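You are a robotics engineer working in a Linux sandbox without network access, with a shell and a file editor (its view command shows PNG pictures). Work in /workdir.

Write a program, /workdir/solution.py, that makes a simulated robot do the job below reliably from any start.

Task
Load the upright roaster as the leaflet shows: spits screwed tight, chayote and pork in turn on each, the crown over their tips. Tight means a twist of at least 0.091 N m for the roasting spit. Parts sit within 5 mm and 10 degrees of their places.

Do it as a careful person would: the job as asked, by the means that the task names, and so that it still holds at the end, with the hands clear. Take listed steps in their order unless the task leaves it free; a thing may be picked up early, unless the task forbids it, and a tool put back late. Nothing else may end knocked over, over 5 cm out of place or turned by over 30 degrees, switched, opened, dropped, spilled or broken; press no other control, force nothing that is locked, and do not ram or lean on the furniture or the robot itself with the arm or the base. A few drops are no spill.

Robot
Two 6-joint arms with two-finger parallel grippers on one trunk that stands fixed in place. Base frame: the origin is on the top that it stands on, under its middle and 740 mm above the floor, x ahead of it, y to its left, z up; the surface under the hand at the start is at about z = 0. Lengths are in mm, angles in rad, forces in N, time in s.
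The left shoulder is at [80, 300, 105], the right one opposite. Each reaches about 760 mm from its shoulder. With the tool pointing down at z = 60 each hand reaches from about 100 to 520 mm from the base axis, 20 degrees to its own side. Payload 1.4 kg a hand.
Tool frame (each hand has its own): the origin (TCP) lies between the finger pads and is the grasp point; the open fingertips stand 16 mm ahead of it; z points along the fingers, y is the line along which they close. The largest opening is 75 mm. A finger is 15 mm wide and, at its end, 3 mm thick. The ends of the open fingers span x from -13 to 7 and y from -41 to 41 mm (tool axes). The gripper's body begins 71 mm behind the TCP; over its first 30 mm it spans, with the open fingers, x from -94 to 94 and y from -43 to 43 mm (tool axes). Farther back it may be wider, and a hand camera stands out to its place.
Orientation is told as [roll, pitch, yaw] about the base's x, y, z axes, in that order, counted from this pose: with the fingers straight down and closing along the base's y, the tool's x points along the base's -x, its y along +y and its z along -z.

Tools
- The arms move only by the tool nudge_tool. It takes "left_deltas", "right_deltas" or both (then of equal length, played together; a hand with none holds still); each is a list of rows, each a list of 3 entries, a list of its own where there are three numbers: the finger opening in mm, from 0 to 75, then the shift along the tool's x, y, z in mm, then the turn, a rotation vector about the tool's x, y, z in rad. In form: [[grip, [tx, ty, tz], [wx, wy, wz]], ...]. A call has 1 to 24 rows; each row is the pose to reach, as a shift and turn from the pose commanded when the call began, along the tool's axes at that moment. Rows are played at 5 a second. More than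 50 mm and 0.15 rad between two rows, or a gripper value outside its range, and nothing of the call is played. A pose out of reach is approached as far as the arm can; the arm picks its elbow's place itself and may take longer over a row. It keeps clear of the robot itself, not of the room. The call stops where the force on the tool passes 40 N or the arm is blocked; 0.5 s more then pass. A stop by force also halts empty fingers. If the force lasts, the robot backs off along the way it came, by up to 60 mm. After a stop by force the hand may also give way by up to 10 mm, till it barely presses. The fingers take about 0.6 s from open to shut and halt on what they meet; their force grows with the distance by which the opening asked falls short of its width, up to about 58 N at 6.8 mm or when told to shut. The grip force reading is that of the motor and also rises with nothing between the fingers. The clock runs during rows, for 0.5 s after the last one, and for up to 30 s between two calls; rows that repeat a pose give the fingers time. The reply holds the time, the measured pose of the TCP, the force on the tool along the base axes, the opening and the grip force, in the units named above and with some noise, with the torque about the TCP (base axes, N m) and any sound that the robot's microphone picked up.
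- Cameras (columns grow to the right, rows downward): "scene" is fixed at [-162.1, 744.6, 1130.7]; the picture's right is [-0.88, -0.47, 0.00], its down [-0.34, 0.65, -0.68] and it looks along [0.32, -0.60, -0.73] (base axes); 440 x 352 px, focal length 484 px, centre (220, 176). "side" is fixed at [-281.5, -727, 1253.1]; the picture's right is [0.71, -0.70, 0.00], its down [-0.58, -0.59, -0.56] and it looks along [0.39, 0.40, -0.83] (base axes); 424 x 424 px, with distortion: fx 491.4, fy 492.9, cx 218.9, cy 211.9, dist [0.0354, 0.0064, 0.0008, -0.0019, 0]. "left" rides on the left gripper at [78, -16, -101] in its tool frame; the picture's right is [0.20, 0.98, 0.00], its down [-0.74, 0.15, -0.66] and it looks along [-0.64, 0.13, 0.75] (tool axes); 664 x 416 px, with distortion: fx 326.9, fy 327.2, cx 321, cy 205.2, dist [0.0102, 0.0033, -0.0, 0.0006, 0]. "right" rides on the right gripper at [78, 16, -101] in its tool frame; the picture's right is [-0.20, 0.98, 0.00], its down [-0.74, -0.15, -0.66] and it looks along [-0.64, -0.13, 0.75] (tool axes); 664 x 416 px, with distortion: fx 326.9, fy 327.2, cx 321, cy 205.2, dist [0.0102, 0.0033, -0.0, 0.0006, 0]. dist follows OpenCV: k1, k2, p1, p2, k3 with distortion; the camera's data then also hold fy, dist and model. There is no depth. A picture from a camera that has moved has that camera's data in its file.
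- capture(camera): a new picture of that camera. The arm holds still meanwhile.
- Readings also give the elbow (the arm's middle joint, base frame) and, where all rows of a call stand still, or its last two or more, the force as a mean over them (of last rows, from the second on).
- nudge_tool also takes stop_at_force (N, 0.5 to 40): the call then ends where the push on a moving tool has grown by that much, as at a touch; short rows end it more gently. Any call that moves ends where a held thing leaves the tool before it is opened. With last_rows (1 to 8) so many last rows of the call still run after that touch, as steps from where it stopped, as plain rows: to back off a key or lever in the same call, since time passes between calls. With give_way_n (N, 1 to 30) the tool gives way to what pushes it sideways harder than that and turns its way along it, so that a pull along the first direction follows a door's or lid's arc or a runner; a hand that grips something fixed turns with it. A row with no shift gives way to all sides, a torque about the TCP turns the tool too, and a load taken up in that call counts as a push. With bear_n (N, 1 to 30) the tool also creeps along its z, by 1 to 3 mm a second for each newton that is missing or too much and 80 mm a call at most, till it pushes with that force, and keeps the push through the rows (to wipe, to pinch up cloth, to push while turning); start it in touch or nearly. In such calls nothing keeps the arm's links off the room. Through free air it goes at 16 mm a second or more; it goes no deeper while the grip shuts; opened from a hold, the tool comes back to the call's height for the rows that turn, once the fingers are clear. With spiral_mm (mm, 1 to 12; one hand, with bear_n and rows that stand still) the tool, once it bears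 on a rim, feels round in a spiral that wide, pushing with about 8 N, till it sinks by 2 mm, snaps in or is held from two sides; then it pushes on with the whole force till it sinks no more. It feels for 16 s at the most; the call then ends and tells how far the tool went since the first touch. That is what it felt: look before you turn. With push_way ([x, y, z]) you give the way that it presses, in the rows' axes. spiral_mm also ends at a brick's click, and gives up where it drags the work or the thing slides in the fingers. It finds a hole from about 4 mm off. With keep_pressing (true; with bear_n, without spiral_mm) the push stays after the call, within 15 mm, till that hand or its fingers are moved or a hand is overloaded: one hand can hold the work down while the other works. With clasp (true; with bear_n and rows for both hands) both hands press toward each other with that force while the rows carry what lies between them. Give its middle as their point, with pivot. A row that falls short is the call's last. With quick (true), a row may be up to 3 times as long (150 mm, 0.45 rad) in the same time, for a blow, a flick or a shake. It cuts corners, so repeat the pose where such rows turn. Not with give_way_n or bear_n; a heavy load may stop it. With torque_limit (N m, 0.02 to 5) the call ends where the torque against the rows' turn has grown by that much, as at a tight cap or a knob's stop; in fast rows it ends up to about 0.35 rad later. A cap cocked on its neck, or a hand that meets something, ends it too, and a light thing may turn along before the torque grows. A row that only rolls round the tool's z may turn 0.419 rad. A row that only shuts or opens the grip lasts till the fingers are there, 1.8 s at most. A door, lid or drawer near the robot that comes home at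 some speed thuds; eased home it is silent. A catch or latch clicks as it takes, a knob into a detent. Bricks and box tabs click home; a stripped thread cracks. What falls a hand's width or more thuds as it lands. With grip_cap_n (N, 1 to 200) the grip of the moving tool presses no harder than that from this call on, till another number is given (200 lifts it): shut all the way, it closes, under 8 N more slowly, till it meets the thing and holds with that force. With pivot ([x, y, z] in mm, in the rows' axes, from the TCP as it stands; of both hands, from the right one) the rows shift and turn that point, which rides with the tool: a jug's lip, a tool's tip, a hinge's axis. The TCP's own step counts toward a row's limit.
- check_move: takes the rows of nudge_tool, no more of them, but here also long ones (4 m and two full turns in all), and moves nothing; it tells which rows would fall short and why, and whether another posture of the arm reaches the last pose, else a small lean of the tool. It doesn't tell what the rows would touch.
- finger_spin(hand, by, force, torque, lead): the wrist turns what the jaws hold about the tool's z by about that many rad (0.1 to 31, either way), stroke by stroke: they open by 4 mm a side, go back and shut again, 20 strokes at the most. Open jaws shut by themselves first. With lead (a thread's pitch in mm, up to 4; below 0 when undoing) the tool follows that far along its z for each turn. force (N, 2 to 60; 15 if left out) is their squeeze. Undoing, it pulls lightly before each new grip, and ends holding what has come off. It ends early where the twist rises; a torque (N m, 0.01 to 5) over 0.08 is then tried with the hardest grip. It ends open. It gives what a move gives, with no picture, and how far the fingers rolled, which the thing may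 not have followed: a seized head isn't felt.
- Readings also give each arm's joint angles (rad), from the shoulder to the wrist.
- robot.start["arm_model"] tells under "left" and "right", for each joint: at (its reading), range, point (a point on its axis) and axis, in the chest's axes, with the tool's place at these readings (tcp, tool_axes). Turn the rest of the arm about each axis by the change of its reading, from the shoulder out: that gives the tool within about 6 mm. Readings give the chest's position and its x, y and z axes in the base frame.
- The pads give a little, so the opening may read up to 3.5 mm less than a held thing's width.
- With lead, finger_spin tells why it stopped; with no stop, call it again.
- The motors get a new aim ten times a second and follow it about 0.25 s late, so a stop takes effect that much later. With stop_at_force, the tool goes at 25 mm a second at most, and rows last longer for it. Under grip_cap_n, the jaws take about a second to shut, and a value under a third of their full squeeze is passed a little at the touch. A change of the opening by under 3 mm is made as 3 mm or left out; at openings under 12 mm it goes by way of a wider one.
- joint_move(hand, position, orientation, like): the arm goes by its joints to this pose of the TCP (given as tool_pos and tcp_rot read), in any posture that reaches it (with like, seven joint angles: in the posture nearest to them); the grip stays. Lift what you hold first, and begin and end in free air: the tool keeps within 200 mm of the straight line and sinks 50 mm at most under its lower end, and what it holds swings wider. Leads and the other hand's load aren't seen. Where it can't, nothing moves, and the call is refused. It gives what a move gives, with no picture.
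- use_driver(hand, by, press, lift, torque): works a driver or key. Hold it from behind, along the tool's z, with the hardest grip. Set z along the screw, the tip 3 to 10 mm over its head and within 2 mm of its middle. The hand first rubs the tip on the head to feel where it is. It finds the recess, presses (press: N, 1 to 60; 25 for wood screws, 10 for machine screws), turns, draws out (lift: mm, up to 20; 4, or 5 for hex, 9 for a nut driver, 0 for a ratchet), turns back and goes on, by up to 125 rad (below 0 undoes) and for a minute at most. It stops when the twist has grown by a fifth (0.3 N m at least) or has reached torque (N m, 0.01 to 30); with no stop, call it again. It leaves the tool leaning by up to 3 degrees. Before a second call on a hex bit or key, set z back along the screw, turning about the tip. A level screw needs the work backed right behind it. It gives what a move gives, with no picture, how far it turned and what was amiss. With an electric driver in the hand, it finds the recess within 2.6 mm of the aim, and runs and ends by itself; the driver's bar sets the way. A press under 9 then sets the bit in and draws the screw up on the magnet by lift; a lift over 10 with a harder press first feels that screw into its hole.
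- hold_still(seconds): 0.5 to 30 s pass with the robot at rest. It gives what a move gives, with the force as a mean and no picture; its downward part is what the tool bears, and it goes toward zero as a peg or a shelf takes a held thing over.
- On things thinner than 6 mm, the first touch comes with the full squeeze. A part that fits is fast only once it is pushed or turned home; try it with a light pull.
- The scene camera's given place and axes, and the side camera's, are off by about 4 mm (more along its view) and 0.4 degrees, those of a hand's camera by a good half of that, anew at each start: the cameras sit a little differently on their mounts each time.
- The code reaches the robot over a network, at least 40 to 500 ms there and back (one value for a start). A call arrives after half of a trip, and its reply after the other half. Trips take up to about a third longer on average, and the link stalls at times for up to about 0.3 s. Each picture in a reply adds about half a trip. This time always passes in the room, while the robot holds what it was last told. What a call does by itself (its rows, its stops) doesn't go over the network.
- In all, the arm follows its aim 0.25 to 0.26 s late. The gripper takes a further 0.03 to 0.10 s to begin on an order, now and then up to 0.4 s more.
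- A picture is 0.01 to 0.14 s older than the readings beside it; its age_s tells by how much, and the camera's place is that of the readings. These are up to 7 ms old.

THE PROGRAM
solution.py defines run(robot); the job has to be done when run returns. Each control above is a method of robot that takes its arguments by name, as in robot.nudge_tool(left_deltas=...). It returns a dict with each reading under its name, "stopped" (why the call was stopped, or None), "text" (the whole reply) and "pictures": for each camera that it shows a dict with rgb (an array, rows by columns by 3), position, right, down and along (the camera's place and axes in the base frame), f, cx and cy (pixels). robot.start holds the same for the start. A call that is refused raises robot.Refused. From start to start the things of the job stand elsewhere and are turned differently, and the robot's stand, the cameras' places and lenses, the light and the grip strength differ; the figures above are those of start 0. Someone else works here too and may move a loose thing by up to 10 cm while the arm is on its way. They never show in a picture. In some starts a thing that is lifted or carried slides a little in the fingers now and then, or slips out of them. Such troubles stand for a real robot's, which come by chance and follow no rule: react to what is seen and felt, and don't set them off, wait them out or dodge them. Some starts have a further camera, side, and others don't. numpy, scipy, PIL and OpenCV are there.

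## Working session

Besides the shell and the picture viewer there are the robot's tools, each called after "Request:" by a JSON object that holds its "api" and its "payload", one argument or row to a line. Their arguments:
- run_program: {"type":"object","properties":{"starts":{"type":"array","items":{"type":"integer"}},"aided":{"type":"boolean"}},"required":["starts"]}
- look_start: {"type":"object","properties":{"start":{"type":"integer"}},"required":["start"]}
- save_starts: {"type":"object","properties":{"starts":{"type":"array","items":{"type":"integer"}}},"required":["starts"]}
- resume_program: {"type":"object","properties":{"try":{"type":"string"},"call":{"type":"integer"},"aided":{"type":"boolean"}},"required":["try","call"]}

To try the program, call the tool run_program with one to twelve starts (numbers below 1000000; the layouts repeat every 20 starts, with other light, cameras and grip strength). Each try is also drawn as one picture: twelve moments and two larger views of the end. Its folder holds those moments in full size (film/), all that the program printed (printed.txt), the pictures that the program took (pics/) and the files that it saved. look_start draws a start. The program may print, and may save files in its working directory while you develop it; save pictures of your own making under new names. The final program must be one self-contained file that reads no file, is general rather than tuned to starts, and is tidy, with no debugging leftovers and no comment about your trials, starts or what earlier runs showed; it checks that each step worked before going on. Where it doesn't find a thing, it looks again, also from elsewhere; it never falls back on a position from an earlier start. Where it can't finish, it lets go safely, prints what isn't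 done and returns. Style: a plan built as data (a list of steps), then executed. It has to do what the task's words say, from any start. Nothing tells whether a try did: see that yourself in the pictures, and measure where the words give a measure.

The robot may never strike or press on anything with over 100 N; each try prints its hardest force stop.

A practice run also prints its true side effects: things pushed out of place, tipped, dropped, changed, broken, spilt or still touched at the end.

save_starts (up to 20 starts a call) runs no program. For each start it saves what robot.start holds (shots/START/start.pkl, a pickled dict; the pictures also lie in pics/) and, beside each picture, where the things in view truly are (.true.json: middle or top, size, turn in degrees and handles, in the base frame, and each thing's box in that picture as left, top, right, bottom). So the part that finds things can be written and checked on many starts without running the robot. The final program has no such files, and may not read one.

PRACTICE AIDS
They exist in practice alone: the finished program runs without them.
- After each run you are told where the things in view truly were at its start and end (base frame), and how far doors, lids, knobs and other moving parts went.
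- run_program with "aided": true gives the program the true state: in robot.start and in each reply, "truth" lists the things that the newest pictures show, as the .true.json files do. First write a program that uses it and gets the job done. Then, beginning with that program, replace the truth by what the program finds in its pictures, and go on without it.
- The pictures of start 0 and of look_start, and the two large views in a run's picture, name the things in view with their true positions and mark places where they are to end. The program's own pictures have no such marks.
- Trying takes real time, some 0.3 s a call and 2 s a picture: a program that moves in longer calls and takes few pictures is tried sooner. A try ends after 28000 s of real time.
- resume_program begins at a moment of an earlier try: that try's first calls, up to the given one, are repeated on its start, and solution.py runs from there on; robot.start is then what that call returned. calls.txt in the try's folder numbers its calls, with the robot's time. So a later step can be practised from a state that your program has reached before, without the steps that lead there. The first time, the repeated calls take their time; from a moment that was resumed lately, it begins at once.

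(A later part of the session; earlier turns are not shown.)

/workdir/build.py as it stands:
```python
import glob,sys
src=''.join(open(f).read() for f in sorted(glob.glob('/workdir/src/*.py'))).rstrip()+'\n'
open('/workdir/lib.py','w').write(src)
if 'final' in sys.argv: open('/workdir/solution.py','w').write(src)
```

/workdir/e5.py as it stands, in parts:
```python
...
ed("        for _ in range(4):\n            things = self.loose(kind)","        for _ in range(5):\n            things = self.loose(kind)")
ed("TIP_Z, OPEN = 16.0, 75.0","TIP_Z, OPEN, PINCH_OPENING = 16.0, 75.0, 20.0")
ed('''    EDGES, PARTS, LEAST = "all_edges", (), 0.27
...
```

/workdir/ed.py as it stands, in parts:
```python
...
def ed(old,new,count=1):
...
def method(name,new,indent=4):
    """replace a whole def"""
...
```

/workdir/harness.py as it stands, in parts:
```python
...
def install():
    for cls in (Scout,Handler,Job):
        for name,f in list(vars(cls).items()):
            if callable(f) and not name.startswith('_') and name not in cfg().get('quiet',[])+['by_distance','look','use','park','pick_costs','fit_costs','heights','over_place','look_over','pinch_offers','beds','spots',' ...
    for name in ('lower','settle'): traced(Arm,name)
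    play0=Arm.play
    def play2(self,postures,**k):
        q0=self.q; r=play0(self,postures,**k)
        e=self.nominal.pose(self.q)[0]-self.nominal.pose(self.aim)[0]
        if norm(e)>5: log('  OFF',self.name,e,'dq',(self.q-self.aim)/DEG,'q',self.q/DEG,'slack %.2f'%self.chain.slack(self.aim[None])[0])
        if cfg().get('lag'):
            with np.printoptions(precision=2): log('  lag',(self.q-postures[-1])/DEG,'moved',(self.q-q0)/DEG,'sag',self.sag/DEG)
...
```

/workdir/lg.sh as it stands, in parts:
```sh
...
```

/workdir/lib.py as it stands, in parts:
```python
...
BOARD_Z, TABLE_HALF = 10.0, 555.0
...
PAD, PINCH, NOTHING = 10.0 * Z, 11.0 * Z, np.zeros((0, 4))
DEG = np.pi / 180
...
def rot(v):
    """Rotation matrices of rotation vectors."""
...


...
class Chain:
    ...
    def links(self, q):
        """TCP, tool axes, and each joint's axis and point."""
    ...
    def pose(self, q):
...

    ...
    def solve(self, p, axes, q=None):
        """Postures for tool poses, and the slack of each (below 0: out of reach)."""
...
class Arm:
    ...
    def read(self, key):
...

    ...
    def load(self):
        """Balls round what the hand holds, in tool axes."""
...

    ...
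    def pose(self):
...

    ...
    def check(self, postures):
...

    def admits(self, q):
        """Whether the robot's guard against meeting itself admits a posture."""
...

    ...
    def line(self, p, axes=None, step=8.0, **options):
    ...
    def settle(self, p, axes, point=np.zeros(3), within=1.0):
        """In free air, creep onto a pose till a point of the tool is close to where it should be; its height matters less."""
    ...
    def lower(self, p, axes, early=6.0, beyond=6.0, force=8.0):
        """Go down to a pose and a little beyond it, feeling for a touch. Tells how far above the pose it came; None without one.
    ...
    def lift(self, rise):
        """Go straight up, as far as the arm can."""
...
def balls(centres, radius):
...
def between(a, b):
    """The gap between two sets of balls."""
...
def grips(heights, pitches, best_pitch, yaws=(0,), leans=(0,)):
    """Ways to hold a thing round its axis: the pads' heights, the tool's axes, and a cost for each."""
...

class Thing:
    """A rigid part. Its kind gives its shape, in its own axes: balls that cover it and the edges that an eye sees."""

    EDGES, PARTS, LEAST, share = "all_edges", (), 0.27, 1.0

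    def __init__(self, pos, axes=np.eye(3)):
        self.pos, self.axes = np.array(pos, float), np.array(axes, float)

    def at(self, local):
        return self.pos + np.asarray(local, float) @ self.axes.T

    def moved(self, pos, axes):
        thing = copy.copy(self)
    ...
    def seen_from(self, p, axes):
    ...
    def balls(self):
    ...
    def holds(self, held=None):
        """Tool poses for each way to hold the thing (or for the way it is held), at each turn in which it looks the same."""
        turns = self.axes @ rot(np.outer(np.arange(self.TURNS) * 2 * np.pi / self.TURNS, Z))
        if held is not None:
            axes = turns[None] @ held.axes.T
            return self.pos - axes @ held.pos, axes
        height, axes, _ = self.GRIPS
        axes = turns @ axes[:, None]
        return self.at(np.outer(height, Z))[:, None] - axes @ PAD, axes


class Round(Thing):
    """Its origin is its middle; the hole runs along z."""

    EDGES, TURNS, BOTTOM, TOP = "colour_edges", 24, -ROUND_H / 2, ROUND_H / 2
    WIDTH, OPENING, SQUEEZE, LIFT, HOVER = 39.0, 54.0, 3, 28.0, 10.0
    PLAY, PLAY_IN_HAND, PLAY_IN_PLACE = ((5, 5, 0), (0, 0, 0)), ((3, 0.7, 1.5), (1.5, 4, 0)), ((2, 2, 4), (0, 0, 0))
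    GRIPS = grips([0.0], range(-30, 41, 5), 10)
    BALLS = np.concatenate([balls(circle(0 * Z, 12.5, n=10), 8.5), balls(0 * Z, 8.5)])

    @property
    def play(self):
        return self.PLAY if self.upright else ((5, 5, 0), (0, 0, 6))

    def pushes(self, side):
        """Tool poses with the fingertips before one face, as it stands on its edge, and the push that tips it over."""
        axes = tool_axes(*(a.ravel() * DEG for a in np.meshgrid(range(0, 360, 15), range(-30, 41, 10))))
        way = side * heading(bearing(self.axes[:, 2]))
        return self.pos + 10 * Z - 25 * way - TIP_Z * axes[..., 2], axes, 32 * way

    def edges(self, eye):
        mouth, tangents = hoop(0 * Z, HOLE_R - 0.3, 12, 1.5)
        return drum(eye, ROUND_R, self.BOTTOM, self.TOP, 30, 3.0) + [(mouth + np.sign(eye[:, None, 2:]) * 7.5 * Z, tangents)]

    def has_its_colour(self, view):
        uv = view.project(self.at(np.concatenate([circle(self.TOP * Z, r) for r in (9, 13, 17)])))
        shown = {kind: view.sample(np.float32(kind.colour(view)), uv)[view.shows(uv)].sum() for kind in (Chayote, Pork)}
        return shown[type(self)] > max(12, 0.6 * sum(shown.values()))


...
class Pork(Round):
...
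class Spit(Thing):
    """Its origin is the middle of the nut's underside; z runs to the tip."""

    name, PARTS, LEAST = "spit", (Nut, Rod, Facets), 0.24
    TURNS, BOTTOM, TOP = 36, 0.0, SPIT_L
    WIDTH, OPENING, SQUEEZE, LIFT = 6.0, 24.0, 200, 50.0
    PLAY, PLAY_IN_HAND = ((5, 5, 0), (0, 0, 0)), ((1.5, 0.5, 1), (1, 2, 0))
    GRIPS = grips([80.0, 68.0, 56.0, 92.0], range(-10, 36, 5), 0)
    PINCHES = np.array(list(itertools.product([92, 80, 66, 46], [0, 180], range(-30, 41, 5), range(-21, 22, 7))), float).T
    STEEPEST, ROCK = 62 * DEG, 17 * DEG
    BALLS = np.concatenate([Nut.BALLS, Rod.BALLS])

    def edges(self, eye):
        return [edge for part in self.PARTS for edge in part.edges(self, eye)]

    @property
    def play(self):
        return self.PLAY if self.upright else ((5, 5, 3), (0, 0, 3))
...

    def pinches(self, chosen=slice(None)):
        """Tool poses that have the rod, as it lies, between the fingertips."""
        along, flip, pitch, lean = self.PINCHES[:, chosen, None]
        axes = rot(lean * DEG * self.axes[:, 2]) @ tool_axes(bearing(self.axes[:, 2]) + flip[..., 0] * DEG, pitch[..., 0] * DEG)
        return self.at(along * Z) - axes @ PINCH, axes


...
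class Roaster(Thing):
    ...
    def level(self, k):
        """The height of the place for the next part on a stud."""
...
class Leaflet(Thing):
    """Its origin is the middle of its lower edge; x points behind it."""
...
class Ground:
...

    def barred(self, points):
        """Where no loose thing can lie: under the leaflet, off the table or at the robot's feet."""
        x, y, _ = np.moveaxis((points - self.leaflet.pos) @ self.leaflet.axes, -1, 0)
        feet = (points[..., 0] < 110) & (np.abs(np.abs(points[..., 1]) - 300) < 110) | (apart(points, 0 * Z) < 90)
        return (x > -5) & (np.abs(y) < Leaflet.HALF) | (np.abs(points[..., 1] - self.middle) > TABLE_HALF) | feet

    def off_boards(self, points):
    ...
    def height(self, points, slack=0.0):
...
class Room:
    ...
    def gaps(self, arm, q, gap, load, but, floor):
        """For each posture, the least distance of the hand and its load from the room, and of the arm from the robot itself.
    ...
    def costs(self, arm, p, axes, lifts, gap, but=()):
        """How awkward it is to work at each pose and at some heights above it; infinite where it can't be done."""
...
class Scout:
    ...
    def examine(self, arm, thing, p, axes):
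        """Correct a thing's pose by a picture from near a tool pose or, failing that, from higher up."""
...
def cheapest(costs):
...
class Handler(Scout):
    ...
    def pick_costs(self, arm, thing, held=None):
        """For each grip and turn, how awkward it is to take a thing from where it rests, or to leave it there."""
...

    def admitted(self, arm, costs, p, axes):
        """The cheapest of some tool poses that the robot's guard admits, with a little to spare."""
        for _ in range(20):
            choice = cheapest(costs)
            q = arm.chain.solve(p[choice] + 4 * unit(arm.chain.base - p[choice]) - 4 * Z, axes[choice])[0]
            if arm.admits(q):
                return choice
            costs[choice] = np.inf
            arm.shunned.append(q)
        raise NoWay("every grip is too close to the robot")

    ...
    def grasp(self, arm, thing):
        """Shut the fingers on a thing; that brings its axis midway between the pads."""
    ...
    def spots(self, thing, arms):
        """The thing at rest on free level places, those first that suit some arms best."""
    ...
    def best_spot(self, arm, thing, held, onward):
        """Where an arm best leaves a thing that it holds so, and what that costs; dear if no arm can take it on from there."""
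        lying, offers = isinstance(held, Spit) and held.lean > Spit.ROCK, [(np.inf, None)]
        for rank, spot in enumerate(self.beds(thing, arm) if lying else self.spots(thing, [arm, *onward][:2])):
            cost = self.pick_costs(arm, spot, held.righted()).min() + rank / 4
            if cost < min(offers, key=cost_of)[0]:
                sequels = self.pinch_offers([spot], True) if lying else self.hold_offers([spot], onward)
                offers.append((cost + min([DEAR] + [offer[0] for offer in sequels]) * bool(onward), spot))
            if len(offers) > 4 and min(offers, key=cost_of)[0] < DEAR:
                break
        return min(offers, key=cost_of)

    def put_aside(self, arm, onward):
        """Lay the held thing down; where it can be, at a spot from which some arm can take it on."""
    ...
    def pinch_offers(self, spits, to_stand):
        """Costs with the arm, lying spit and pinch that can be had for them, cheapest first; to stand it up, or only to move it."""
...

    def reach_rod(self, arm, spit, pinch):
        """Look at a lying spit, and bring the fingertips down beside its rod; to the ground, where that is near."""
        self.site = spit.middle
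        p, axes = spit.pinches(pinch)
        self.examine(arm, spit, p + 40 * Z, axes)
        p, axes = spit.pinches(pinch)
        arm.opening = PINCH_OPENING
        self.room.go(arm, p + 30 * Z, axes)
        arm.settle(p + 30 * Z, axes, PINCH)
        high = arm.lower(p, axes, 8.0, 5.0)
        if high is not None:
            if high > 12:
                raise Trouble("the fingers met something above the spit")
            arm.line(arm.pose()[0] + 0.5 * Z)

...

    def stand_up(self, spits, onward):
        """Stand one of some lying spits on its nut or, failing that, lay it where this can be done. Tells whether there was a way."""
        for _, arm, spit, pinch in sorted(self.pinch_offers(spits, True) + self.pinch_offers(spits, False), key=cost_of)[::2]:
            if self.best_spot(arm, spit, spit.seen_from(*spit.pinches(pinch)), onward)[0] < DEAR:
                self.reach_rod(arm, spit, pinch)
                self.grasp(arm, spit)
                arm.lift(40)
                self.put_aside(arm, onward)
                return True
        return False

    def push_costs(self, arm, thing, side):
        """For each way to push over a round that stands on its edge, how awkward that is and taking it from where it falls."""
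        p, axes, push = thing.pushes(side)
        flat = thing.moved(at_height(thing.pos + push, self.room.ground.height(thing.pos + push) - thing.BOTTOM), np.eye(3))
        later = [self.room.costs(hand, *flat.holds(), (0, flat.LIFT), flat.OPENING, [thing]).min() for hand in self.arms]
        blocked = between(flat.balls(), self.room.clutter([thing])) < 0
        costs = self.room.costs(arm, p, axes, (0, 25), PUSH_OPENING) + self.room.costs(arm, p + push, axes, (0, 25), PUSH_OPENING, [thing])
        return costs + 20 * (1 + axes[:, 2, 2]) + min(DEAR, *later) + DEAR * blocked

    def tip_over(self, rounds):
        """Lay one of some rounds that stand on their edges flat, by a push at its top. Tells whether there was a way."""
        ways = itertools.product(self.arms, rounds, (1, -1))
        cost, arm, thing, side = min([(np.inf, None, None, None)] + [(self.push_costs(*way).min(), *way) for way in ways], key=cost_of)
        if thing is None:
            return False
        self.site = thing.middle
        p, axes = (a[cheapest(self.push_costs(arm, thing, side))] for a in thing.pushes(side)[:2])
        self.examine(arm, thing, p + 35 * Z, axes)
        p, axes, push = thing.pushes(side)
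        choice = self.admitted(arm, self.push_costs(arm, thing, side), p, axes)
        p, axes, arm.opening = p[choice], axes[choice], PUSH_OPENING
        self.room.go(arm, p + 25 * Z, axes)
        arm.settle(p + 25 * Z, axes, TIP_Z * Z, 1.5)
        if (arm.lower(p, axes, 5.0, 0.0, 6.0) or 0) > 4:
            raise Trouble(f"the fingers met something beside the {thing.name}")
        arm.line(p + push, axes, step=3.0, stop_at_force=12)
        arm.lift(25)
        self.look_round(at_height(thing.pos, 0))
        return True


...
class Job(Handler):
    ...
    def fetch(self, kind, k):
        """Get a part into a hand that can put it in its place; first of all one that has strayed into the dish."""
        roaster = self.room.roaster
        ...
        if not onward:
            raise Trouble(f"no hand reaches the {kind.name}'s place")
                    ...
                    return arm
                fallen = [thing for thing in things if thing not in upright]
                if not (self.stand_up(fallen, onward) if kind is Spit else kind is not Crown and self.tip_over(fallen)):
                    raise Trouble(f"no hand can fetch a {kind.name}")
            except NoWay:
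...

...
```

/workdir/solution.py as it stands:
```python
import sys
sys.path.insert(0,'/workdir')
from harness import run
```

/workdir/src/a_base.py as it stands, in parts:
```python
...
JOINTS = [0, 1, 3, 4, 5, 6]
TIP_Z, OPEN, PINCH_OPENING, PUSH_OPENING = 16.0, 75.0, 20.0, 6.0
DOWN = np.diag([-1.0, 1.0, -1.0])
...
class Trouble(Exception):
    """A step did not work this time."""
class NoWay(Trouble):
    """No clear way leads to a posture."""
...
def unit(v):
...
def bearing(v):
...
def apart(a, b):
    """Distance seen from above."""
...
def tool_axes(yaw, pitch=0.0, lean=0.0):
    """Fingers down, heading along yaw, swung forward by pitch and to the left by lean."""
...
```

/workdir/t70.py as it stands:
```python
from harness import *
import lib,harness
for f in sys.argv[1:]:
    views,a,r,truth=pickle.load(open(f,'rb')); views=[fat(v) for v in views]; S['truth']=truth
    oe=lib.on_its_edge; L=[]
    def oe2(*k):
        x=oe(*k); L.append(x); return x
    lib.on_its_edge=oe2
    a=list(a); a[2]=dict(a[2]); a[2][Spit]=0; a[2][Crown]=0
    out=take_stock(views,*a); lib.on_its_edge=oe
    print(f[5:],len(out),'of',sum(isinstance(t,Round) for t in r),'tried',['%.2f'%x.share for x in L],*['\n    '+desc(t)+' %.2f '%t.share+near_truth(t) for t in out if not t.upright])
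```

```bash
cd /workdir && cat > t71.py <<'EOF'
from harness import *
i,job,truth=pickle.load(open('runs/051_start91/ck_1135.pkl','rb'))
room=job.room; room.things=[]
def poses(t,faces):
    flip,pitch,roll=(a.ravel()*DEG for a in np.meshgrid([0,180],range(-30,41,10),range(-21,22,7)))
    b=bearing(t.axes[:,2])
    axes=tool_axes(b+np.pi/2+flip,pitch,roll*0.5) if faces else rot(roll[:,None]*t.axes[:,2])@tool_axes(b+flip,pitch)
    return t.pos-axes@PAD,axes
def ok(p,axes,gap):
    for a in job.arms:
        c=room.costs(a,p,axes,(0,28),gap)
        g=np.isfinite(c)
        if g.any():
            q=a.chain.solve(p[g],axes[g])[0]
            if (room.gaps(a,q,gap,NOTHING,(),None)[:,1]>8).any(): return True
    return False
print('rim/any of 6, flat')
for x in (80,110,140,170,200,240):
    row=[]
    for y in (-480,-420,-360,-300,-240,-200,-160,-120,-60,0):
        r=f=0
        for yaw in range(0,180,30):
            t=Pork([x,y,20+room.ground.height(np.array([x,y,0.]))],rot(yaw*DEG*Z)@rot(np.pi/2*Y))
            a=ok(*poses(t,0),54); r+=a; f+=a or ok(*poses(t,1),32)
        t=Pork([x,y,8.5+room.ground.height(np.array([x,y,0.]))]); p,ax=t.holds()
        row.append('%d/%d%s'%(r,f,'F' if ok(p.reshape(-1,3),ax.reshape(-1,3,3),54) else '-'))
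    print(x,*row)
EOF
python3 t71.py
```

```text
rim/any of 6, flat
80 6/6F 5/6F 0/0- 0/0- 0/0- 5/6F 6/6F 6/6F 5/6F 2/2-
110 6/6F 6/6F 1/2- 0/0- 1/2- 5/6F 6/6F 6/6F 6/6F 6/6F
140 6/6F 6/6F 5/6F 1/2- 5/6F 6/6F 6/6F 6/6F 6/6F 6/6F
170 6/6F 6/6F 5/6F 4/6F 6/6F 6/6F 6/6F 6/6F 6/6F 6/6F
200 6/6F 6/6F 6/6- 6/6F 6/6F 6/6F 6/6F 6/6F 6/6F 6/6F
240 6/6F 6/6F 6/6F 6/6F 6/6F 6/6F 6/6F 6/6F 4/4F 3/6F
```

```bash
cd /workdir && cat > e9.py <<'EOF'
from ed import *
for n in ('push_costs','tip_over','pushes','pinch_offers'): method(n,'') if n!='pinch_offers' else None
ed('TIP_Z, OPEN, PINCH_OPENING, PUSH_OPENING = 16.0, 75.0, 20.0, 6.0','TIP_Z, OPEN = 16.0, 75.0')
ed('''                fallen = [thing for thing in things if thing not in upright]
                if not (self.stand_up(fallen, onward) if kind is Spit else kind is not Crown and self.tip_over(fallen)):
''','''                if not self.set_right([thing for thing in things if thing not in upright], onward):
''')
ed('''    def pinches(self, chosen=slice(None)):
        """Tool poses that have the rod, as it lies, between the fingertips."""
        along, flip, pitch, lean = self.PINCHES[:, chosen, None]
        axes = rot(lean * DEG * self.axes[:, 2]) @ tool_axes(bearing(self.axes[:, 2]) + flip[..., 0] * DEG, pitch[..., 0] * DEG)
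        return self.at(along * Z) - axes @ PINCH, axes
''','''    def pinch_costs(self, to_right):
        along, _, pitch, roll = self.PINCHES
        lean = np.arccos(-self.pinches()[1][..., 2] @ self.axes[:, 2]) - self.STEEPEST
        ease = np.maximum(lean / (7 * DEG), 0) ** 2 + ((along - 82) / 10) ** 2 if to_right else 7 + (pitch / 18) ** 2 + np.abs(along - 60) / 20
        return np.where((lean < self.ROCK) == to_right, ease + (roll / 7) ** 2, np.inf)
''')
ed('''        return self.at(np.outer(height, Z))[:, None] - axes @ PAD, axes
''','''        return self.at(np.outer(height, Z))[:, None] - axes @ PAD, axes

    def pinches(self, chosen=slice(None)):
        """Tool poses that have the thing between the fingertips, when its axis lies level."""
        along, flip, pitch, roll = self.PINCHES[:, chosen, None]
        axes = rot(roll * DEG * self.axes[:, 2]) @ tool_axes(bearing(self.axes[:, 2]) + flip[..., 0] * DEG, pitch[..., 0] * DEG)
        return self.at(along * Z) - axes @ PINCH, axes

    def pinch_costs(self, to_right):
        """For each pinch, how ill it suits setting the thing right, or else only moving it."""
        return np.where(to_right, (self.PINCHES[3] / 14) ** 2, np.inf)
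''')
ed('''    EDGES, PARTS, LEAST, share = "all_edges", (), 0.27, 1.0
''','''    EDGES, PARTS, PINCHES, LEAST, share = "all_edges", (), np.zeros((4, 0)), 0.27, 1.0
''')
ed('''    GRIPS = grips([0.0], range(-30, 41, 5), 10)
''','''    GRIPS = grips([0.0], range(-30, 41, 5), 10)
    PINCHES, PINCH_OPENING = pinch_table([0], [-30, -22, -14, -7, 14, 22, 30, 38]), OPENING
''')
ed('''    PINCHES = np.array(list(itertools.product([92, 80, 66, 46], [0, 180], range(-30, 41, 5), range(-21, 22, 7))), float).T
''','''    PINCHES, PINCH_OPENING = pinch_table([92, 80, 66, 46], range(-30, 41, 5)), 20.0
''')
ed('''class Thing:
''','''def pinch_table(places, pitches):
    """Ways to pinch a thing whose axis lies level: the place along that, and the tool's flip, pitch and roll."""
    return np.array(list(itertools.product(places, [0, 180], pitches, range(-21, 22, 7))), float).T


class Thing:
''')
ed('''        return self.PLAY if self.upright else ((5, 5, 0), (0, 0, 6))
''','''        return self.PLAY if self.upright else ((5, 5, 0), (0, 0, 6))

    def righted(self):
        axes = self.axes @ rot(np.pi * X * (self.axes[2, 2] > 0))
        pitch = np.arctan2(-axes[0, 2], -axes[2, 2])
        swing = np.clip(pitch, -33 * DEG, 45 * DEG) - pitch
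        edge = self.pos + self.BOTTOM * axes[:, 2] + ROUND_R * np.sign(swing) * unit(np.cross(axes[:, 2], Y))
        return self.moved(edge + rot(swing * Y) @ (self.pos - edge), rot(swing * Y) @ axes)
''')
method('pinch_offers','''    def pinch_offers(self, things, to_right):
        """Costs with the arm, fallen thing and pinch that can be had for them, cheapest first; to set it right, or only to move it."""
        offers = []
        for thing, arm in itertools.product(things, self.arms):
            costs = thing.pinch_costs(to_right) + thing.doubt
            if len(chosen := np.nonzero(np.isfinite(costs))[0]):
                costs[chosen] += self.room.costs(arm, *thing.pinches(chosen), (0, 30), thing.PINCH_OPENING, [thing])
            offers += [(costs[i], arm, thing, i) for i in np.argsort(costs)[:12] if np.isfinite(costs[i])]
        return sorted(offers, key=cost_of)
''')
method('reach_rod','''    def take_fallen(self, arm, thing, pinch):
        """Look at a fallen thing, bring the fingertips down beside it (to the ground, where that is near) and shut them."""
        self.site = thing.middle
        p, axes = thing.pinches(pinch)
        self.examine(arm, thing, p + 40 * Z, axes)
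        p, axes = thing.pinches(pinch)
        arm.opening = thing.PINCH_OPENING
        self.room.go(arm, p + 30 * Z, axes)
        arm.settle(p + 30 * Z, axes, PINCH)
        high = arm.lower(p, axes, 8.0, 5.0)
        if high is not None:
            if high > 12:
                raise Trouble(f"the fingers met something above the {thing.name}")
            arm.line(arm.pose()[0] + 0.5 * Z)
        self.grasp(arm, thing)
''')
method('stand_up','''    def set_right(self, things, onward):
        """Stand a lying spit on its nut (or lay it where this can be done), or lay a round flat. Tells whether there was a way."""
        for _, arm, thing, pinch in sorted(self.pinch_offers(things, True) + self.pinch_offers(things, False), key=cost_of)[::2]:
            p, axes = thing.pinches(pinch)
            if self.allows(arm, p, axes) and self.best_spot(arm, thing, thing.seen_from(p, axes), onward)[0] < DEAR:
                self.take_fallen(arm, thing, pinch)
                arm.lift(40)
                self.put_aside(arm, onward)
                return True
        return False
''')
method('admitted','''    def allows(self, arm, p, axes):
        """Whether the robot's guard admits a tool pose with a little to spare; if not, the like of it is shunned."""
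        q = arm.chain.solve(p + 4 * unit(arm.chain.base - p) - 4 * Z, axes)[0]
        if not (admitted := arm.admits(q)):
            arm.shunned.append(q)
        return admitted

    def admitted(self, arm, costs, p, axes):
        """The cheapest of some tool poses that the guard allows."""
        for _ in range(20):
            choice = cheapest(costs)
            if self.allows(arm, p[choice], axes[choice]):
                return choice
            costs[choice] = np.inf
        raise NoWay("every grip is too close to the robot")
''')
method('barred','''    def barred(self, points):
        """Where no loose thing can lie: under the leaflet, off the table or in the robot's posts."""
        x, y, _ = np.moveaxis((points - self.leaflet.pos) @ self.leaflet.axes, -1, 0)
        posts = np.minimum(apart(points * [1, np.sign(1), 0], 0 * Z), apart(np.abs(points), [80, 300])) < 70
        return (x > -5) & (np.abs(y) < Leaflet.HALF) | (np.abs(points[..., 1] - self.middle) > TABLE_HALF) | posts
''')
EOF
cat ed.py; grep -n "barred" src/*.py
```

```text
"""ed(file, old, new)"""
import glob
def ed(old,new,count=1):
    hits=[f for f in sorted(glob.glob('/workdir/src/*.py')) if old in open(f).read()]
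    assert len(hits)==1,(hits,old[:80])
    s=open(hits[0]).read(); assert s.count(old)==count,(s.count(old),old[:80])
    open(hits[0],'w').write(s.replace(old,new))
def method(name,new,indent=4):
    """replace a whole def"""
    import re
    pad=' '*indent; pat=re.compile(r'^%sdef %s\(.*?(?=^%s(?:def |@)|^\S|\Z)'%(pad,name,pad) if indent else r'^def %s\(.*?(?=^\S|\Z)'%name,re.S|re.M)
    hits=[(f,m) for f in sorted(glob.glob('/workdir/src/*.py')) for m in [list(pat.finditer(open(f).read()))] if m]
    assert len(hits)==1 and len(hits[0][1])==1,(name,hits)
    f,(m,)=hits[0]; s=open(f).read(); old=m.group(0); tail=old[len(old.rstrip('\n')):]
    open(f,'w').write(s[:m.start()]+(new.strip('\n')+tail if new.strip() else tail[2:])+s[m.end():])
src/d_stock.py:57:    def barred(self, points):
src/d_stock.py:132:    usable = (seen > 0.3) & ~ground.barred(cells)
src/g_job.py:151:        cells = cells[(apart(cells, place) < radius) & ~self.room.ground.barred(cells)]
```

```bash
cd /workdir && python3 - <<'EOF'
s=open('e9.py').read()
i=s.index("method('barred'")
s=s[:i]+'''method('barred',"""    def barred(self, points):
        \\"\\"\\"Where no loose thing can lie: under the leaflet or off the table.\\"\\"\\"
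        x, y, _ = np.moveaxis((points - self.leaflet.pos) @ self.leaflet.axes, -1, 0)
        return (x > -5) & (np.abs(y) < Leaflet.HALF) | (np.abs(points[..., 1] - self.middle) > TABLE_HALF)
""")
ed("""    for thing in found:
        usable &= apart(cells, thing.pos) > 27
""","""    robot_feet = (cells[..., 0] < 110) & (np.abs(np.abs(cells[..., 1]) - 300) < 110) | (apart(cells, 0 * Z) < 90)
    usable &= ~robot_feet
    for thing in found:
        usable &= apart(cells, thing.pos) > 27
""")
ed("""        cells = cells[(apart(cells, place) < radius) & ~self.room.ground.barred(cells)]
""","""        free = between(balls(cells, 20.0)[:, None], self.room.posts) > 0
        cells = cells[(apart(cells, place) < radius) & free & ~self.room.ground.barred(cells)]
""")
ed("[40, -900, 0]","[0, -900, 0]")
ed("Picks things up, stands spits on their nuts and lays things down.","Picks things up, sets fallen ones right and lays things down.")
'''
open('e9.py','w').write(s)
EOF
python3 e9.py && python3 build.py && sed -i "s/'hold_costs','move_on'/'hold_costs','move_on','allows'/" harness.py && grep -n "PINCH_OPENING\|stand_up\|reach_rod" lib.py; python3 t70.py runs/051_start91/stock_1098.pkl runs/051_start8?/stock_0[12]*.pkl runs/051_start7[789]/stock_0[12]*.pkl
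```

```text
943:    PINCHES, PINCH_OPENING = pinch_table([0], [-30, -22, -14, -7, 14, 22, 30, 38]), OPENING
1017:    PINCHES, PINCH_OPENING = pinch_table([92, 80, 66, 46], range(-30, 41, 5)), 20.0
1920:                costs[chosen] += self.room.costs(arm, *thing.pinches(chosen), (0, 30), thing.PINCH_OPENING, [thing])
1930:        arm.opening = thing.PINCH_OPENING
051_start91/stock_1098.pkl 2 of 2 tried ['0.52'] 
    pork @[ 119.4 -179.9   16.3] tilt87 yaw162 0.52 vs truth [ 0.4 -0.9 -3.7] tilt90 yaw72
051_start80/stock_0180.pkl 12 of 12 tried ['0.36', '0.19']
051_start82/stock_0188.pkl 12 of 12 tried ['0.14', '0.23']
051_start86/stock_0184.pkl 12 of 12 tried []
051_start77/stock_0190.pkl 12 of 12 tried ['0.21']
051_start78/stock_0191.pkl 12 of 12 tried ['0.15', '0.37']
051_start79/stock_0186.pkl 12 of 12 tried []
```

Request:
{"api": "resume_program", "payload": {
  "try": "051_start91",
  "call": 1135,
  "aided": true
}}

```text
start 91: the program ran to its end; ended at 1989 s after 151 calls; force stops 0; side effects: none; picture: runs/053_start91/film.png
truly, at the start (base frame, mm): roaster foot middle [344.0, -45.0, 11.0], turned -90.0 degrees; chayote round middle [165.0, 272.0, 9.0], turned 57.0 degrees; pork round middle [244.0, -203.0, 19.0], turned 176.0 degrees; chayote round middle [254.0, 337.0, 19.0], turned 175.0 degrees; pork round middle [327.0, -278.0, 19.0], turned -78.0 degrees; chayote round middle [233.0, 266.0, 19.0], turned -6.0 degrees; pork round middle [164.0, -231.0, 9.0], turned -33.0 degrees; chayote round middle [320.0, 262.0, 19.0], turned 12.0 degrees; pork round middle [346.0, -350.0, 19.0], turned 120.0 degrees; chayote round middle [178.0, 139.0, 9.0], turned -35.0 degrees; pork round middle [161.0, -323.0, 9.0],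 turned 45.0 degrees; chayote round middle [252.0, 136.0, 19.0], turned 104.0 degrees; pork round middle [421.0, -446.0, 19.0], turned -48.0 degrees; roaster crown middle [443.0, -285.0, 25.0], turned 92.0 degrees; roasting spit middle [514.0, 330.0, 14.0], turned 160.0 degrees; roasting spit middle [396.0, 273.0, 20.0], turned -165.0 degrees
truly, at the end (base frame, mm): roaster foot middle [345.0, -45.0, 11.0], turned -89.0 degrees; chayote round middle [321.0, -92.0, 73.0], turned 162.0 degrees; pork round middle [321.0, -91.0, 56.0], turned 177.0 degrees; chayote round middle [396.0, -45.0, 73.0], turned 47.0 degrees; pork round middle [319.0, -1.0, 56.0], turned -122.0 degrees; chayote round middle [318.0, -1.0, 73.0], turned -156.0 degrees; pork round middle [109.0, -195.0, 20.0], turned 76.0 degrees; chayote round middle [319.0, -1.0, 39.0], turned 59.0 degrees; pork round middle [399.0, -45.0, 56.0], turned -117.0 degrees; chayote round middle [398.0, -45.0, 39.0], turned -19.0 degrees; pork round middle [320.0, -1.0, 90.0], turned -86.0 degrees; chayote round middle [320.0, -90.0, 39.0], turned 75.0 degrees; pork round middle [396.0, -45.0, 90.0], turned 13.0 degrees; roaster crown middle [443.0, -285.0, 25.0], turned 92.0 degrees; roasting spit middle [397.0, -44.0, 64.0], turned 38.0 degrees; roasting spit middle [320.0, -90.0, 64.0], turned 122.0 degrees
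put a pork round on spit 3 (layer 4): the fingers didn't shut on the pork round
put a pork round on spit 3 (layer 4): no hand can fetch a pork round
put a pork round on spit 3 (layer 4): no hand can fetch a pork round
put a pork round on spit 3 (layer 4): no hand can fetch a pork round
put a pork round on spit 3 (layer 4): no hand can fetch a pork round
put a pork round on spit 3 (layer 4): no hand can fetch a pork round
put a pork round on spit 3 (layer 4): no hand can fetch a pork round
put a pork round on spit 3 (layer 4): no hand can fetch a pork round
FAILED at 18 put a pork round on spit 3 (layer 4)
end t=1963 cpu=13 mem=161
```

```bash
cd /workdir && W=170 ./lg.sh 053_start91 18 | sed -n '/stock pork/,$p' | head -30; cat > t72.py <<'EOF'
from harness import *
i,job,truth=pickle.load(open('runs/051_start91/ck_1135.pkl','rb'))
room=job.room; t=Pork([109,-194,19],rot(165*DEG*Z)@rot(np.pi/2*Y)); room.things=[x for x in room.things if not isinstance(x,Pork)]+[t]
for c,arm,_,k in job.pinch_offers([t],True)[:8]:
    h=t.seen_from(*t.pinches(k)); r=h.righted()
    q=arm.chain.solve(*t.pinches(k))[0]
    print('%.1f'%c,arm.name,t.PINCHES[:,k],room.gaps(arm,q,54,NOTHING,[t],None),h.axes[:,2],r.axes[:,2],h.pos,r.pos,[round(job.pick_costs(arm,s,r).min(),1) for s in list(job.spots(t,[arm]))[:4]])
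EOF
python3 t72.py
```

```text
1918.8 stock pork @[108.5 -195.5 17.8] tilt88 yaw166 share 0.58 vs truth [-0.5 -0.5 -2.2] tilt90 yaw76
1918.8 < look_round None
1918.8 < recover None
1918.8 > slip_on Pork 2
1918.8 > fetch Pork 2
1918.8 > bring_closer [] {right,left} inf
1918.8 < bring_closer False
1918.8 > set_right [pork @[108.5 -195.5 17.8] tilt88 yaw166] {right,left}
1918.8 < best_spot [2.91,pork @[190. -13. 8.5] tilt0 yaw0]
1918.8 > take_fallen right pork @[108.5 -195.5 17.8] tilt88 yaw166 67
1918.8 > examine right pork @[108.5 -195.5 17.8] tilt88 yaw166 [112.8 -195.3 67.9] arr
1933.1 fit 1182_002_pork pork @[105.6 -199.3 17.8] tilt88 yaw166 moved [-3. -3.8 0.] turn [-0. 0. -0.] share 0.63 vs truth [-3.4 -4.3 -2.2] tilt90 yaw76
1933.1 < take_fallen TROUBLE no clear way for the right hand
1933.1 < set_right TROUBLE no clear way for the right hand
1933.1 > bring_closer [] {right,left} inf
1933.1 < bring_closer False
1933.1 > set_right [pork @[105.6 -199.3 17.8] tilt88 yaw166] {right,left}
1933.1 < set_right False
1933.1 < fetch TROUBLE no hand can fetch a pork round
1933.1 < slip_on TROUBLE no hand can fetch a pork round
1933.1 > recover
1939.4 > look_round [108.5 -195.5 0.]
1963.0 > restock [view1196,view1200,view1204] [108.5 -195.5 0.] 130.00
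1963.0 stock pork @[107.8 -196.3 20.] tilt90 yaw166 share 0.55 vs truth [-1.2 -1.3 -0.] tilt90 yaw76
1963.0 > slip_on Pork 2
1963.0 > fetch Pork 2
1963.0 > bring_closer [] {right,left} inf
1963.0 < bring_closer False
1963.0 > set_right [pork @[107.8 -196.3 20.] tilt90 yaw166] {right,left}
1963.0 < set_right False
1.2 right [  0. 180. -22.   7.] [[16.1 32.2]] [0.9 0.  0.4] [-0.7 -0.  -0.7] [-0.  0. 11.] [ 8.5  0.  12.6] [np.float64(0.8), np.float64(0.9), np.float64(1.1), np.float64(1.0)]
1.3 right [  0. 180. -14.   7.] [[17.1 29.2]] [1.  0.  0.2] [-0.7 -0.  -0.7] [-0. -0. 11.] [11.5 -0.  12.3] [np.float64(0.8), np.float64(0.9), np.float64(1.0), np.float64(1.0)]
1.6 right [  0. 180.  -7.   7.] [[17.7 27.1]] [1.  0.  0.1] [-0.7 -0.  -0.7] [ 0.  0. 11.] [14.1  0.  11.7] [np.float64(0.8), np.float64(0.9), np.float64(1.0), np.float64(1.0)]
1.9 right [  0. 180. -30.   0.] [[ 8.6 25.6]] [0.9 0.  0.5] [-0.7 -0.  -0.7] [ 0. -0. 11.] [ 5.5 -0.  12.4] [np.float64(0.9), np.float64(0.9), np.float64(1.1), np.float64(1.0)]
2.0 right [  0. 180. -14.  14.] [[13.6 34.9]] [1.  0.  0.2] [-0.7 -0.  -0.7] [ 0.  0. 11.] [11.5  0.  12.3] [np.float64(0.8), np.float64(0.9), np.float64(1.0), np.float64(0.9)]
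2.0 right [  0.   0. -30.   7.] [[12.2 24.1]] [-0.9 -0.  -0.5] [-0.7 -0.  -0.7] [ 0. -0. 11.] [ 5.5 -0.  12.4] [np.float64(0.9), np.float64(1.0), np.float64(1.1), np.float64(1.1)]
2.0 right [  0. 180. -22.  14.] [[12.2 36.6]] [0.9 0.  0.4] [-0.7 -0.  -0.7] [-0.  0. 11.] [ 8.5  0.  12.6] [np.float64(0.8), np.float64(0.9), np.float64(1.0), np.float64(0.9)]
2.0 right [  0. 180.  -7.  14.] [[14.2 33.6]] [1.  0.  0.1] [-0.7 -0.  -0.7] [-0. -0. 11.] [14.1 -0.  11.7] [np.float64(0.8), np.float64(0.9), np.float64(1.0), np.float64(0.9)]
```

```bash
cd /workdir && sed -n '/> take_fallen/,$p' runs/053_start91/log.txt | cut -c1-420 | head -24; tail -5 runs/053_start91/calls.txt | cut -c1-400
```

```text
1918.8    > take_fallen right pork @[ 108.5 -195.5   17.8] tilt88 yaw166 67
1918.8     > examine right pork @[ 108.5 -195.5   17.8] tilt88 yaw166 [ 112.8 -195.3   67.9] arr
1918.8      > peek right [ 112.8 -195.3   67.9] arr arr
1930.1       #1180 nudge r 24  p [ 281.3 -203.6  152.5] F [0.7 0.3 0.9] Tz 0.05 gap 74.9 0.1  
1933.1       #1181 nudge r 11  p [ 123.3 -171.2   65.3] F [ 0.4 -1.1  1.2] Tz 0.00 gap 74.9 0.1  
1933.1      < peek view1182 cpu0.8
1933.1      > sight pork @[ 108.5 -195.5   17.8] tilt88 yaw166 view1182 [[5,5,0],[0,0,6]]
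1933.1       fit fits/1182_002_pork  pork @[ 105.6 -199.3   17.8] tilt88 yaw166 moved [-3.  -3.8  0. ] turn [-0.  0. -0.] share 0.63 vs truth [-3.4 -4.3 -2.2] tilt90 yaw76
1933.1     #1183 check 1 1 right hand would fall short: row 1 (row 1: the arm would meet the robot's body; short by 28.0 mm and 0.0 rad; no clear posture reaches the last pose from here; it does with the tool turned by [-0.454, 0.175, 0.192] rad about the base axes)
1933.1    < take_fallen TROUBLE no clear way for the right hand
1933.1   < set_right TROUBLE no clear way for the right hand
1933.1   > loose Pork
1933.1   < loose [pork @[ 105.6 -199.3   17.8] tilt88 yaw166] cpu0.0
1933.1   > bring_closer [] {right,left} inf
1933.1   < bring_closer False cpu0.0
1933.1   > set_right [pork @[ 105.6 -199.3   17.8] tilt88 yaw166] {right,left}
1933.1    #1184 check 2 1 right hand would fall short: row 1 (row 1: the arm would meet the robot's body; short by 49.0 mm and 3.142 rad; no clear posture reaches the last pose from here)
1933.1    #1185 check 3 1 right hand would fall short: row 1 (row 1: the arm would meet the robot's body; short by 49.0 mm and 0.628 rad; no clear posture reaches the last pose from here)
1933.1   < set_right False cpu0.1
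1933.1  < fetch TROUBLE no hand can fetch a pork round
1933.1 < slip_on TROUBLE no hand can fetch a pork round
1933.1 > recover
1937.4  #1191 nudge r 2 {'grip_cap_n': 200} p [ 123.1 -171.4   65.2] F [ 0.8 -0.6  0.4] Tz 0.01 gap 74.9 0.1  
1939.4  #1192 nudge r 6  p [ 124.3 -172.5  105.2] F [-0.2  0.4 -1.6] Tz -0.02 gap 74.9 0.0  
1282 1987.5 s check_move
1283 1987.8 s check_move
1284 1988.0 s check_move
1285 1988.3 s check_move
1286 1988.7 s check_move
```

```bash
cd /workdir && cat > x_guard.py <<'EOF'
from harness import *
def main(job,log,S):
    room=job.room; room.things=[]; out=[]
    for arm in job.arms:
      for yaw in range(0,360,30):
        for pitch in (-30,-15,0,15,30):
          for lean in (-20,0,20):
            axes=tool_axes(yaw*DEG,pitch*DEG,lean*DEG); p=np.array([107,-197,20.])-axes@PINCH
            q,s=arm.chain.solve(p,axes)
            if s<0.02: continue
            g=room.gaps(arm,q,54,NOTHING,(),None)[0]
            if g[0]<2 or g[1]<-5: continue
            arm.opening=54
            t=arm.check(q[None]); out.append((arm.name,yaw,pitch,lean,q,g,t))
    pickle.dump(out,open('/workdir/guard91.pkl','wb')); print(len(out))
EOF
echo '{"stock":1,"resume":["051_start91",1135],"script":"x_guard"}' > cfg.json; cat x_self.py | head -30
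```

```text
from lib import *
import pickle
def main(job,log,S):
    arm=job.arms[0]; rb=job.link.robot.r; out=[]
    p0,a0=arm.nominal.pose(arm.q)
    for r in (85,100,115):
        ring=Chayote(at_height(arm.chain.base+r*X,8.5))
        for pitch in range(-30,41,10):
            for yaw in range(-180,180,15):
                axes=tool_axes(yaw*DEG,pitch*DEG); p=ring.pos-axes@PAD
                q,s=arm.chain.solve(p,axes); e=norm(arm.chain.pose(q)[0]-p)
                if e>1 or not ((q>arm.chain.range[:,0])&(q<arm.chain.range[:,1])).all(): out.append((r,pitch,yaw,q,'ik')); continue
                w=arm.chain.links(q)[3][4]; o=heading(bearing(w-arm.chain.base))
                rows=[[54.0,((x-p0)@a0).tolist(),rotvec(a0.T@axes).tolist()] for x in (p+150*o+50*Z,p+30*Z,p)]
                try: t=rb.check_move(left_deltas=rows)['text']
                except Exception as e: t='EXC %s'%e
                out.append((r,pitch,yaw,q,t))
    pickle.dump((arm.nominal,out),open('self.pkl','wb'))
```

Request:
{"api": "resume_program", "payload": {
  "try": "051_start91",
  "call": 1135
}}

```text
start 91: the program ran to its end; ended at 1879 s after 49 calls; force stops 0; side effects: none; picture: runs/054_start91/film.png
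truly, at the start (base frame, mm): roaster foot middle [344.0, -45.0, 11.0], turned -90.0 degrees; chayote round middle [165.0, 272.0, 9.0], turned 57.0 degrees; pork round middle [244.0, -203.0, 19.0], turned 176.0 degrees; chayote round middle [254.0, 337.0, 19.0], turned 175.0 degrees; pork round middle [327.0, -278.0, 19.0], turned -78.0 degrees; chayote round middle [233.0, 266.0, 19.0], turned -6.0 degrees; pork round middle [164.0, -231.0, 9.0], turned -33.0 degrees; chayote round middle [320.0, 262.0, 19.0], turned 12.0 degrees; pork round middle [346.0, -350.0, 19.0], turned 120.0 degrees; chayote round middle [178.0, 139.0, 9.0], turned -35.0 degrees; pork round middle [161.0, -323.0, 9.0], turned 45.0 degrees; chayote round middle [252.0, 136.0, 19.0], turned 104.0 degrees; pork round middle [421.0, -446.0, 19.0], turned -48.0 degrees; roaster crown middle [443.0, -285.0, 25.0], turned 92.0 degrees; roasting spit middle [514.0, 330.0, 14.0], turned 160.0 degrees; roasting spit middle [396.0, 273.0, 20.0], turned -165.0 degrees
truly, at the end (base frame, mm): roaster foot middle [345.0, -45.0, 11.0], turned -89.0 degrees; chayote round middle [321.0, -92.0, 73.0], turned 162.0 degrees; pork round middle [321.0, -91.0, 56.0], turned 177.0 degrees; chayote round middle [396.0, -45.0, 73.0], turned 47.0 degrees; pork round middle [319.0, -1.0, 56.0], turned -122.0 degrees; chayote round middle [318.0, -1.0, 73.0], turned -156.0 degrees; pork round middle [119.0, -179.0, 20.0], turned 72.0 degrees; chayote round middle [319.0, -1.0, 39.0], turned 59.0 degrees; pork round middle [399.0, -45.0, 56.0], turned -117.0 degrees; chayote round middle [398.0, -45.0, 39.0], turned -19.0 degrees; pork round middle [320.0, -1.0, 90.0], turned -86.0 degrees; chayote round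 middle [320.0, -90.0, 39.0], turned 75.0 degrees; pork round middle [396.0, -45.0, 90.0], turned 13.0 degrees; roaster crown middle [443.0, -285.0, 25.0], turned 92.0 degrees; roasting spit middle [318.0, 0.0, 64.0], turned -62.0 degrees; roasting spit middle [397.0, -44.0, 64.0], turned 38.0 degrees
49
```

```bash
cd /workdir && python3 - <<'EOF'
from harness import *
out=pickle.load(open('guard91.pkl','rb'))
i,job,truth=pickle.load(open('runs/051_start91/ck_1135.pkl','rb')); arm=job.arms[1]
for n,yaw,pitch,lean,q,g,t in out:
    j=arm.chain.links(q)[3]
    print(n[0],yaw,pitch,lean,'NO' if 'no clear' in t else 'ok',(q/DEG).round().astype(int),g.round(),j[3].round(),j[4].round())
EOF
```

```text
l 0 -15 -20 NO [75 40 77 44 73 80] [ 8. 50.] [171. 122. 241.] [188. 180. 182.]
l 0 0 -20 NO [80 36 81 41 88 80] [ 6. 35.] [131. 116. 256.] [143. 179. 201.]
l 0 15 -20 NO [ 86  33  84  38 104  80] [5. 6.] [ 88. 112. 260.] [ 94. 178. 208.]
l 330 0 -20 NO [78 46 63 53 78 49] [10. 46.] [155. 153. 258.] [168. 210. 198.]
l 330 15 -20 NO [82 35 81 36 90 49] [10. 25.] [116. 118. 259.] [127. 185. 210.]
l 330 30 -20 NO [ 87  28  95  20 103  47] [9. 1.] [ 80.  84. 247.] [ 85. 159. 210.]
r 0 -30 0 ok [ 31   3 138  65  76  31] [10. 22.] [ 262. -179.  218.] [ 264. -179.  134.]
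r 0 -15 -20 ok [ 51   1 134  69  92  53] [12. 33.] [ 211. -111.  237.] [ 216. -109.  153.]
r 0 -15 0 ok [ 37 -13 143  62  82  41] [22. 17.] [ 207. -186.  252.] [ 226. -174.  172.]
r 0 -15 20 ok [ 18 -21 151  58  67  23] [12.  7.] [ 202. -253.  243.] [ 230. -246.  164.]
r 0 0 -20 ok [ 61  -8 138  68 100  66] [13. 31.] [ 161. -116.  257.] [ 170. -104.  175.]
r 0 0 0 NO [ 48 -29 148  60  90  53] [23. 12.] [ 150. -196.  271.] [ 177. -168.  197.]
r 0 15 -20 NO [ 74 -14 140  69 110  83] [12. 30.] [ 110. -117.  264.] [ 117. -100.  182.]
r 0 30 -20 NO [ 89 -13 142  72 119 104] [12. 28.] [  61. -109.  255.] [  63. -100.  172.]
r 30 -30 0 ok [ 47   9 131  68  82  19] [17. 21.] [ 240. -107.  216.] [ 241. -109.  132.]
r 30 -15 -20 ok [ 65   2 132  68  99  38] [12. 44.] [162. -74. 237.] [166. -69. 154.]
r 30 -15 0 ok [ 50  -7 138  63  85  23] [22. 21.] [ 194. -138.  252.] [ 208. -124.  170.]
r 30 0 -20 ok [ 72 -10 139  64 105  48] [13. 37.] [ 119. -105.  259.] [127. -86. 177.]
r 30 0 0 ok [ 55 -25 146  58  90  30] [23. 14.] [ 144. -174.  271.] [ 168. -143.  197.]
r 30 15 -20 ok [ 83 -21 144  63 114  62] [12. 26.] [  76. -134.  266.] [  81. -106.  187.]
r 30 30 -20 NO [ 99 -25 148  66 125  82] [12. 11.] [  34. -154.  259.] [  32. -129.  179.]
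r 60 -30 0 ok [ 62  11 128  70  89   6] [17.  0.] [186. -54. 216.] [187. -57. 132.]
r 60 -15 -20 ok [ 79   0 135  65 105  24] [7. 0.] [101. -67. 239.] [104. -56. 156.]
r 90 -30 0 NO [ 78  10 129  69  96  -6] [16. -1.] [113. -34. 216.] [115. -37. 132.]
r 90 -15 20 NO [ 60   2 133  67  80 -25] [12. -3.] [181. -86. 238.] [186. -80. 154.]
r 90 0 20 NO [ 53 -11 140  63  75 -34] [13. -2.] [ 176. -139.  259.] [ 191. -122.  178.]
r 120 -15 0 NO [ 88 -12 141  62  98 -26] [4. 7.] [  62. -104.  252.] [ 64. -82. 171.]
r 120 -15 20 NO [ 74   2 133  69  87 -40] [12. 32.] [124. -62. 237.] [127. -58. 153.]
r 120 0 0 NO [ 79 -27 147  60  90 -36] [23.  6.] [  84. -159.  271.] [  93. -120.  197.]
r 120 0 20 NO [ 65  -9 138  67  79 -52] [13. 27.] [ 145. -109.  258.] [154. -94. 175.]
r 120 15 20 NO [ 53 -15 141  67  70 -68] [12. 19.] [ 169. -152.  264.] [ 183. -137.  183.]
r 120 30 20 NO [ 37 -15 144  71  60 -89] [12. 16.] [ 201. -190.  256.] [ 212. -183.  173.]
r 150 -15 0 NO [101 -21 147  62 102 -44] [17. 18.] [  27. -141.  253.] [  23. -114.  173.]
r 150 0 0 NO [ 85 -33 149  62  91 -60] [23. 13.] [  67. -175.  271.] [  72. -136.  197.]
r 150 0 20 NO [ 77 -10 138  69  85 -70] [13. 35.] [103. -98. 256.] [108. -86. 174.]
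r 150 15 20 NO [ 63 -12 139  72  75 -88] [12. 36.] [ 148. -121.  262.] [ 155. -112.  179.]
r 150 30 0 NO [  40  -29  149   71   62 -108] [20. 13.] [ 161. -212.  268.] [ 181. -197.  188.]
r 150 30 20 NO [  48   -7  138   76   68 -109] [12. 36.] [ 199. -140.  252.] [ 200. -141.  168.]
r 180 -30 0 NO [127 -19 154  62 115 -45] [17. -0.] [ -35. -178.  222.] [ -42. -167.  139.]
r 180 0 20 NO [ 88 -14 142  71  91 -87] [13. 26.] [  62. -111.  256.] [ 64. -99. 173.]
r 180 15 20 NO [  73  -11  139   75   83 -107] [12. 25.] [ 115. -107.  260.] [ 119. -102.  176.]
r 300 -15 -20 NO [ 23 -12 146  68  79  82] [12. 13.] [ 228. -229.  238.] [ 236. -227.  155.]
r 300 0 -20 NO [ 38 -15 144  71  88 102] [13. 14.] [ 200. -188.  256.] [ 211. -182.  173.]
r 330 -30 0 NO [ 14  -7 147  62  70  45] [10. 15.] [ 244. -252.  220.] [ 252. -251.  136.]
r 330 -15 -20 NO [ 37  -3 139  69  86  67] [12. 36.] [ 235. -168.  237.] [ 241. -166.  153.]
r 330 -15 0 NO [ 25 -23 150  62  78  59] [22. 13.] [ 193. -235.  253.] [ 219. -224.  174.]
r 330 0 -20 NO [ 49 -10 139  70  94  84] [13. 35.] [ 191. -147.  256.] [ 200. -139.  173.]
r 330 0 0 NO [ 43 -34 150  64  90  78] [23. 13.] [ 144. -218.  271.] [ 174. -192.  197.]
r 330 15 -20 NO [ 63 -11 139  73 103 103] [12. 35.] [ 147. -119.  261.] [ 154. -111.  178.]
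```

```bash
cd /workdir && python3 - <<'EOF'
from harness import *
out=pickle.load(open('guard91.pkl','rb'))
i,job,truth=pickle.load(open('runs/051_start91/ck_1135.pkl','rb')); arm=job.arms[1]
print(arm.q/DEG, arm.chain.range.T/DEG)
for n,yaw,pitch,lean,q,g,t in out[6:]:
    if yaw in (0,150,330): print(n[0],yaw,pitch,lean,t.replace('right hand would fall short: row 1 (row 1:','').replace('reaches the last pose','')[:150].replace('\n',' '))
EOF
```

```text
[  61.5   17.9   83.4   72.9  106.3 -100.8] [[-148.   -88.     2.   -87.9    3.7 -113.3]
 [ 173.   117.1  175.    88.   178.   118. ]]
r 0 -30 0 every row is in reach
r 0 -15 -20 every row is in reach
r 0 -15 0 every row is in reach
r 0 -15 20 every row is in reach
r 0 0 -20 every row is in reach
r 0 0 0  the arm would meet the robot's body; short by 5.0 mm and 0.052 rad; no clear posture  from here)
r 0 15 -20  the arm would meet the robot's body; short by 9.0 mm and 0.087 rad; no clear posture  from here)
r 0 30 -20  the arm would meet the robot's body; short by 15.0 mm and 0.14 rad; no clear posture  from here)
r 150 -15 0  the arm would meet the robot's body; short by 35.0 mm and 0.035 rad; no clear posture  from here)
r 150 0 0  the arm would meet the robot's body; short by 32.0 mm and 0.035 rad; no clear posture  from here)
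r 150 0 20  the arm would meet the robot's body; short by 20.0 mm and 0.035 rad; no clear posture  from here)
r 150 15 20  the arm would meet the robot's body; short by 19.0 mm and 0.052 rad; no clear posture  from here)
r 150 30 0  the arm would meet the robot's body; short by 28.0 mm and 0.07 rad; no clear posture  from here)
r 150 30 20  the arm would meet the robot's body; short by 18.0 mm and 0.052 rad; no clear posture  from here)
r 330 -30 0  joint 6 at its end (1 is at the shoulder); short by 277.0 mm and 2.583 rad; no clear posture  from here)
r 330 -15 -20  joint 6 at its end (1 is at the shoulder); short by 274.0 mm and 2.688 rad; no clear posture  from here)
r 330 -15 0  joint 6 at its end (1 is at the shoulder); short by 276.0 mm and 2.566 rad; no clear posture  from here)
r 330 0 -20  joint 6 at its end (1 is at the shoulder); short by 273.0 mm and 2.653 rad; no clear posture  from here)
r 330 0 0  joint 6 at its end (1 is at the shoulder); short by 274.0 mm and 2.566 rad; no clear posture  from here)
r 330 15 -20  joint 6 at its end (1 is at the shoulder); short by 271.0 mm and 2.601 rad; no clear posture  from here)
```

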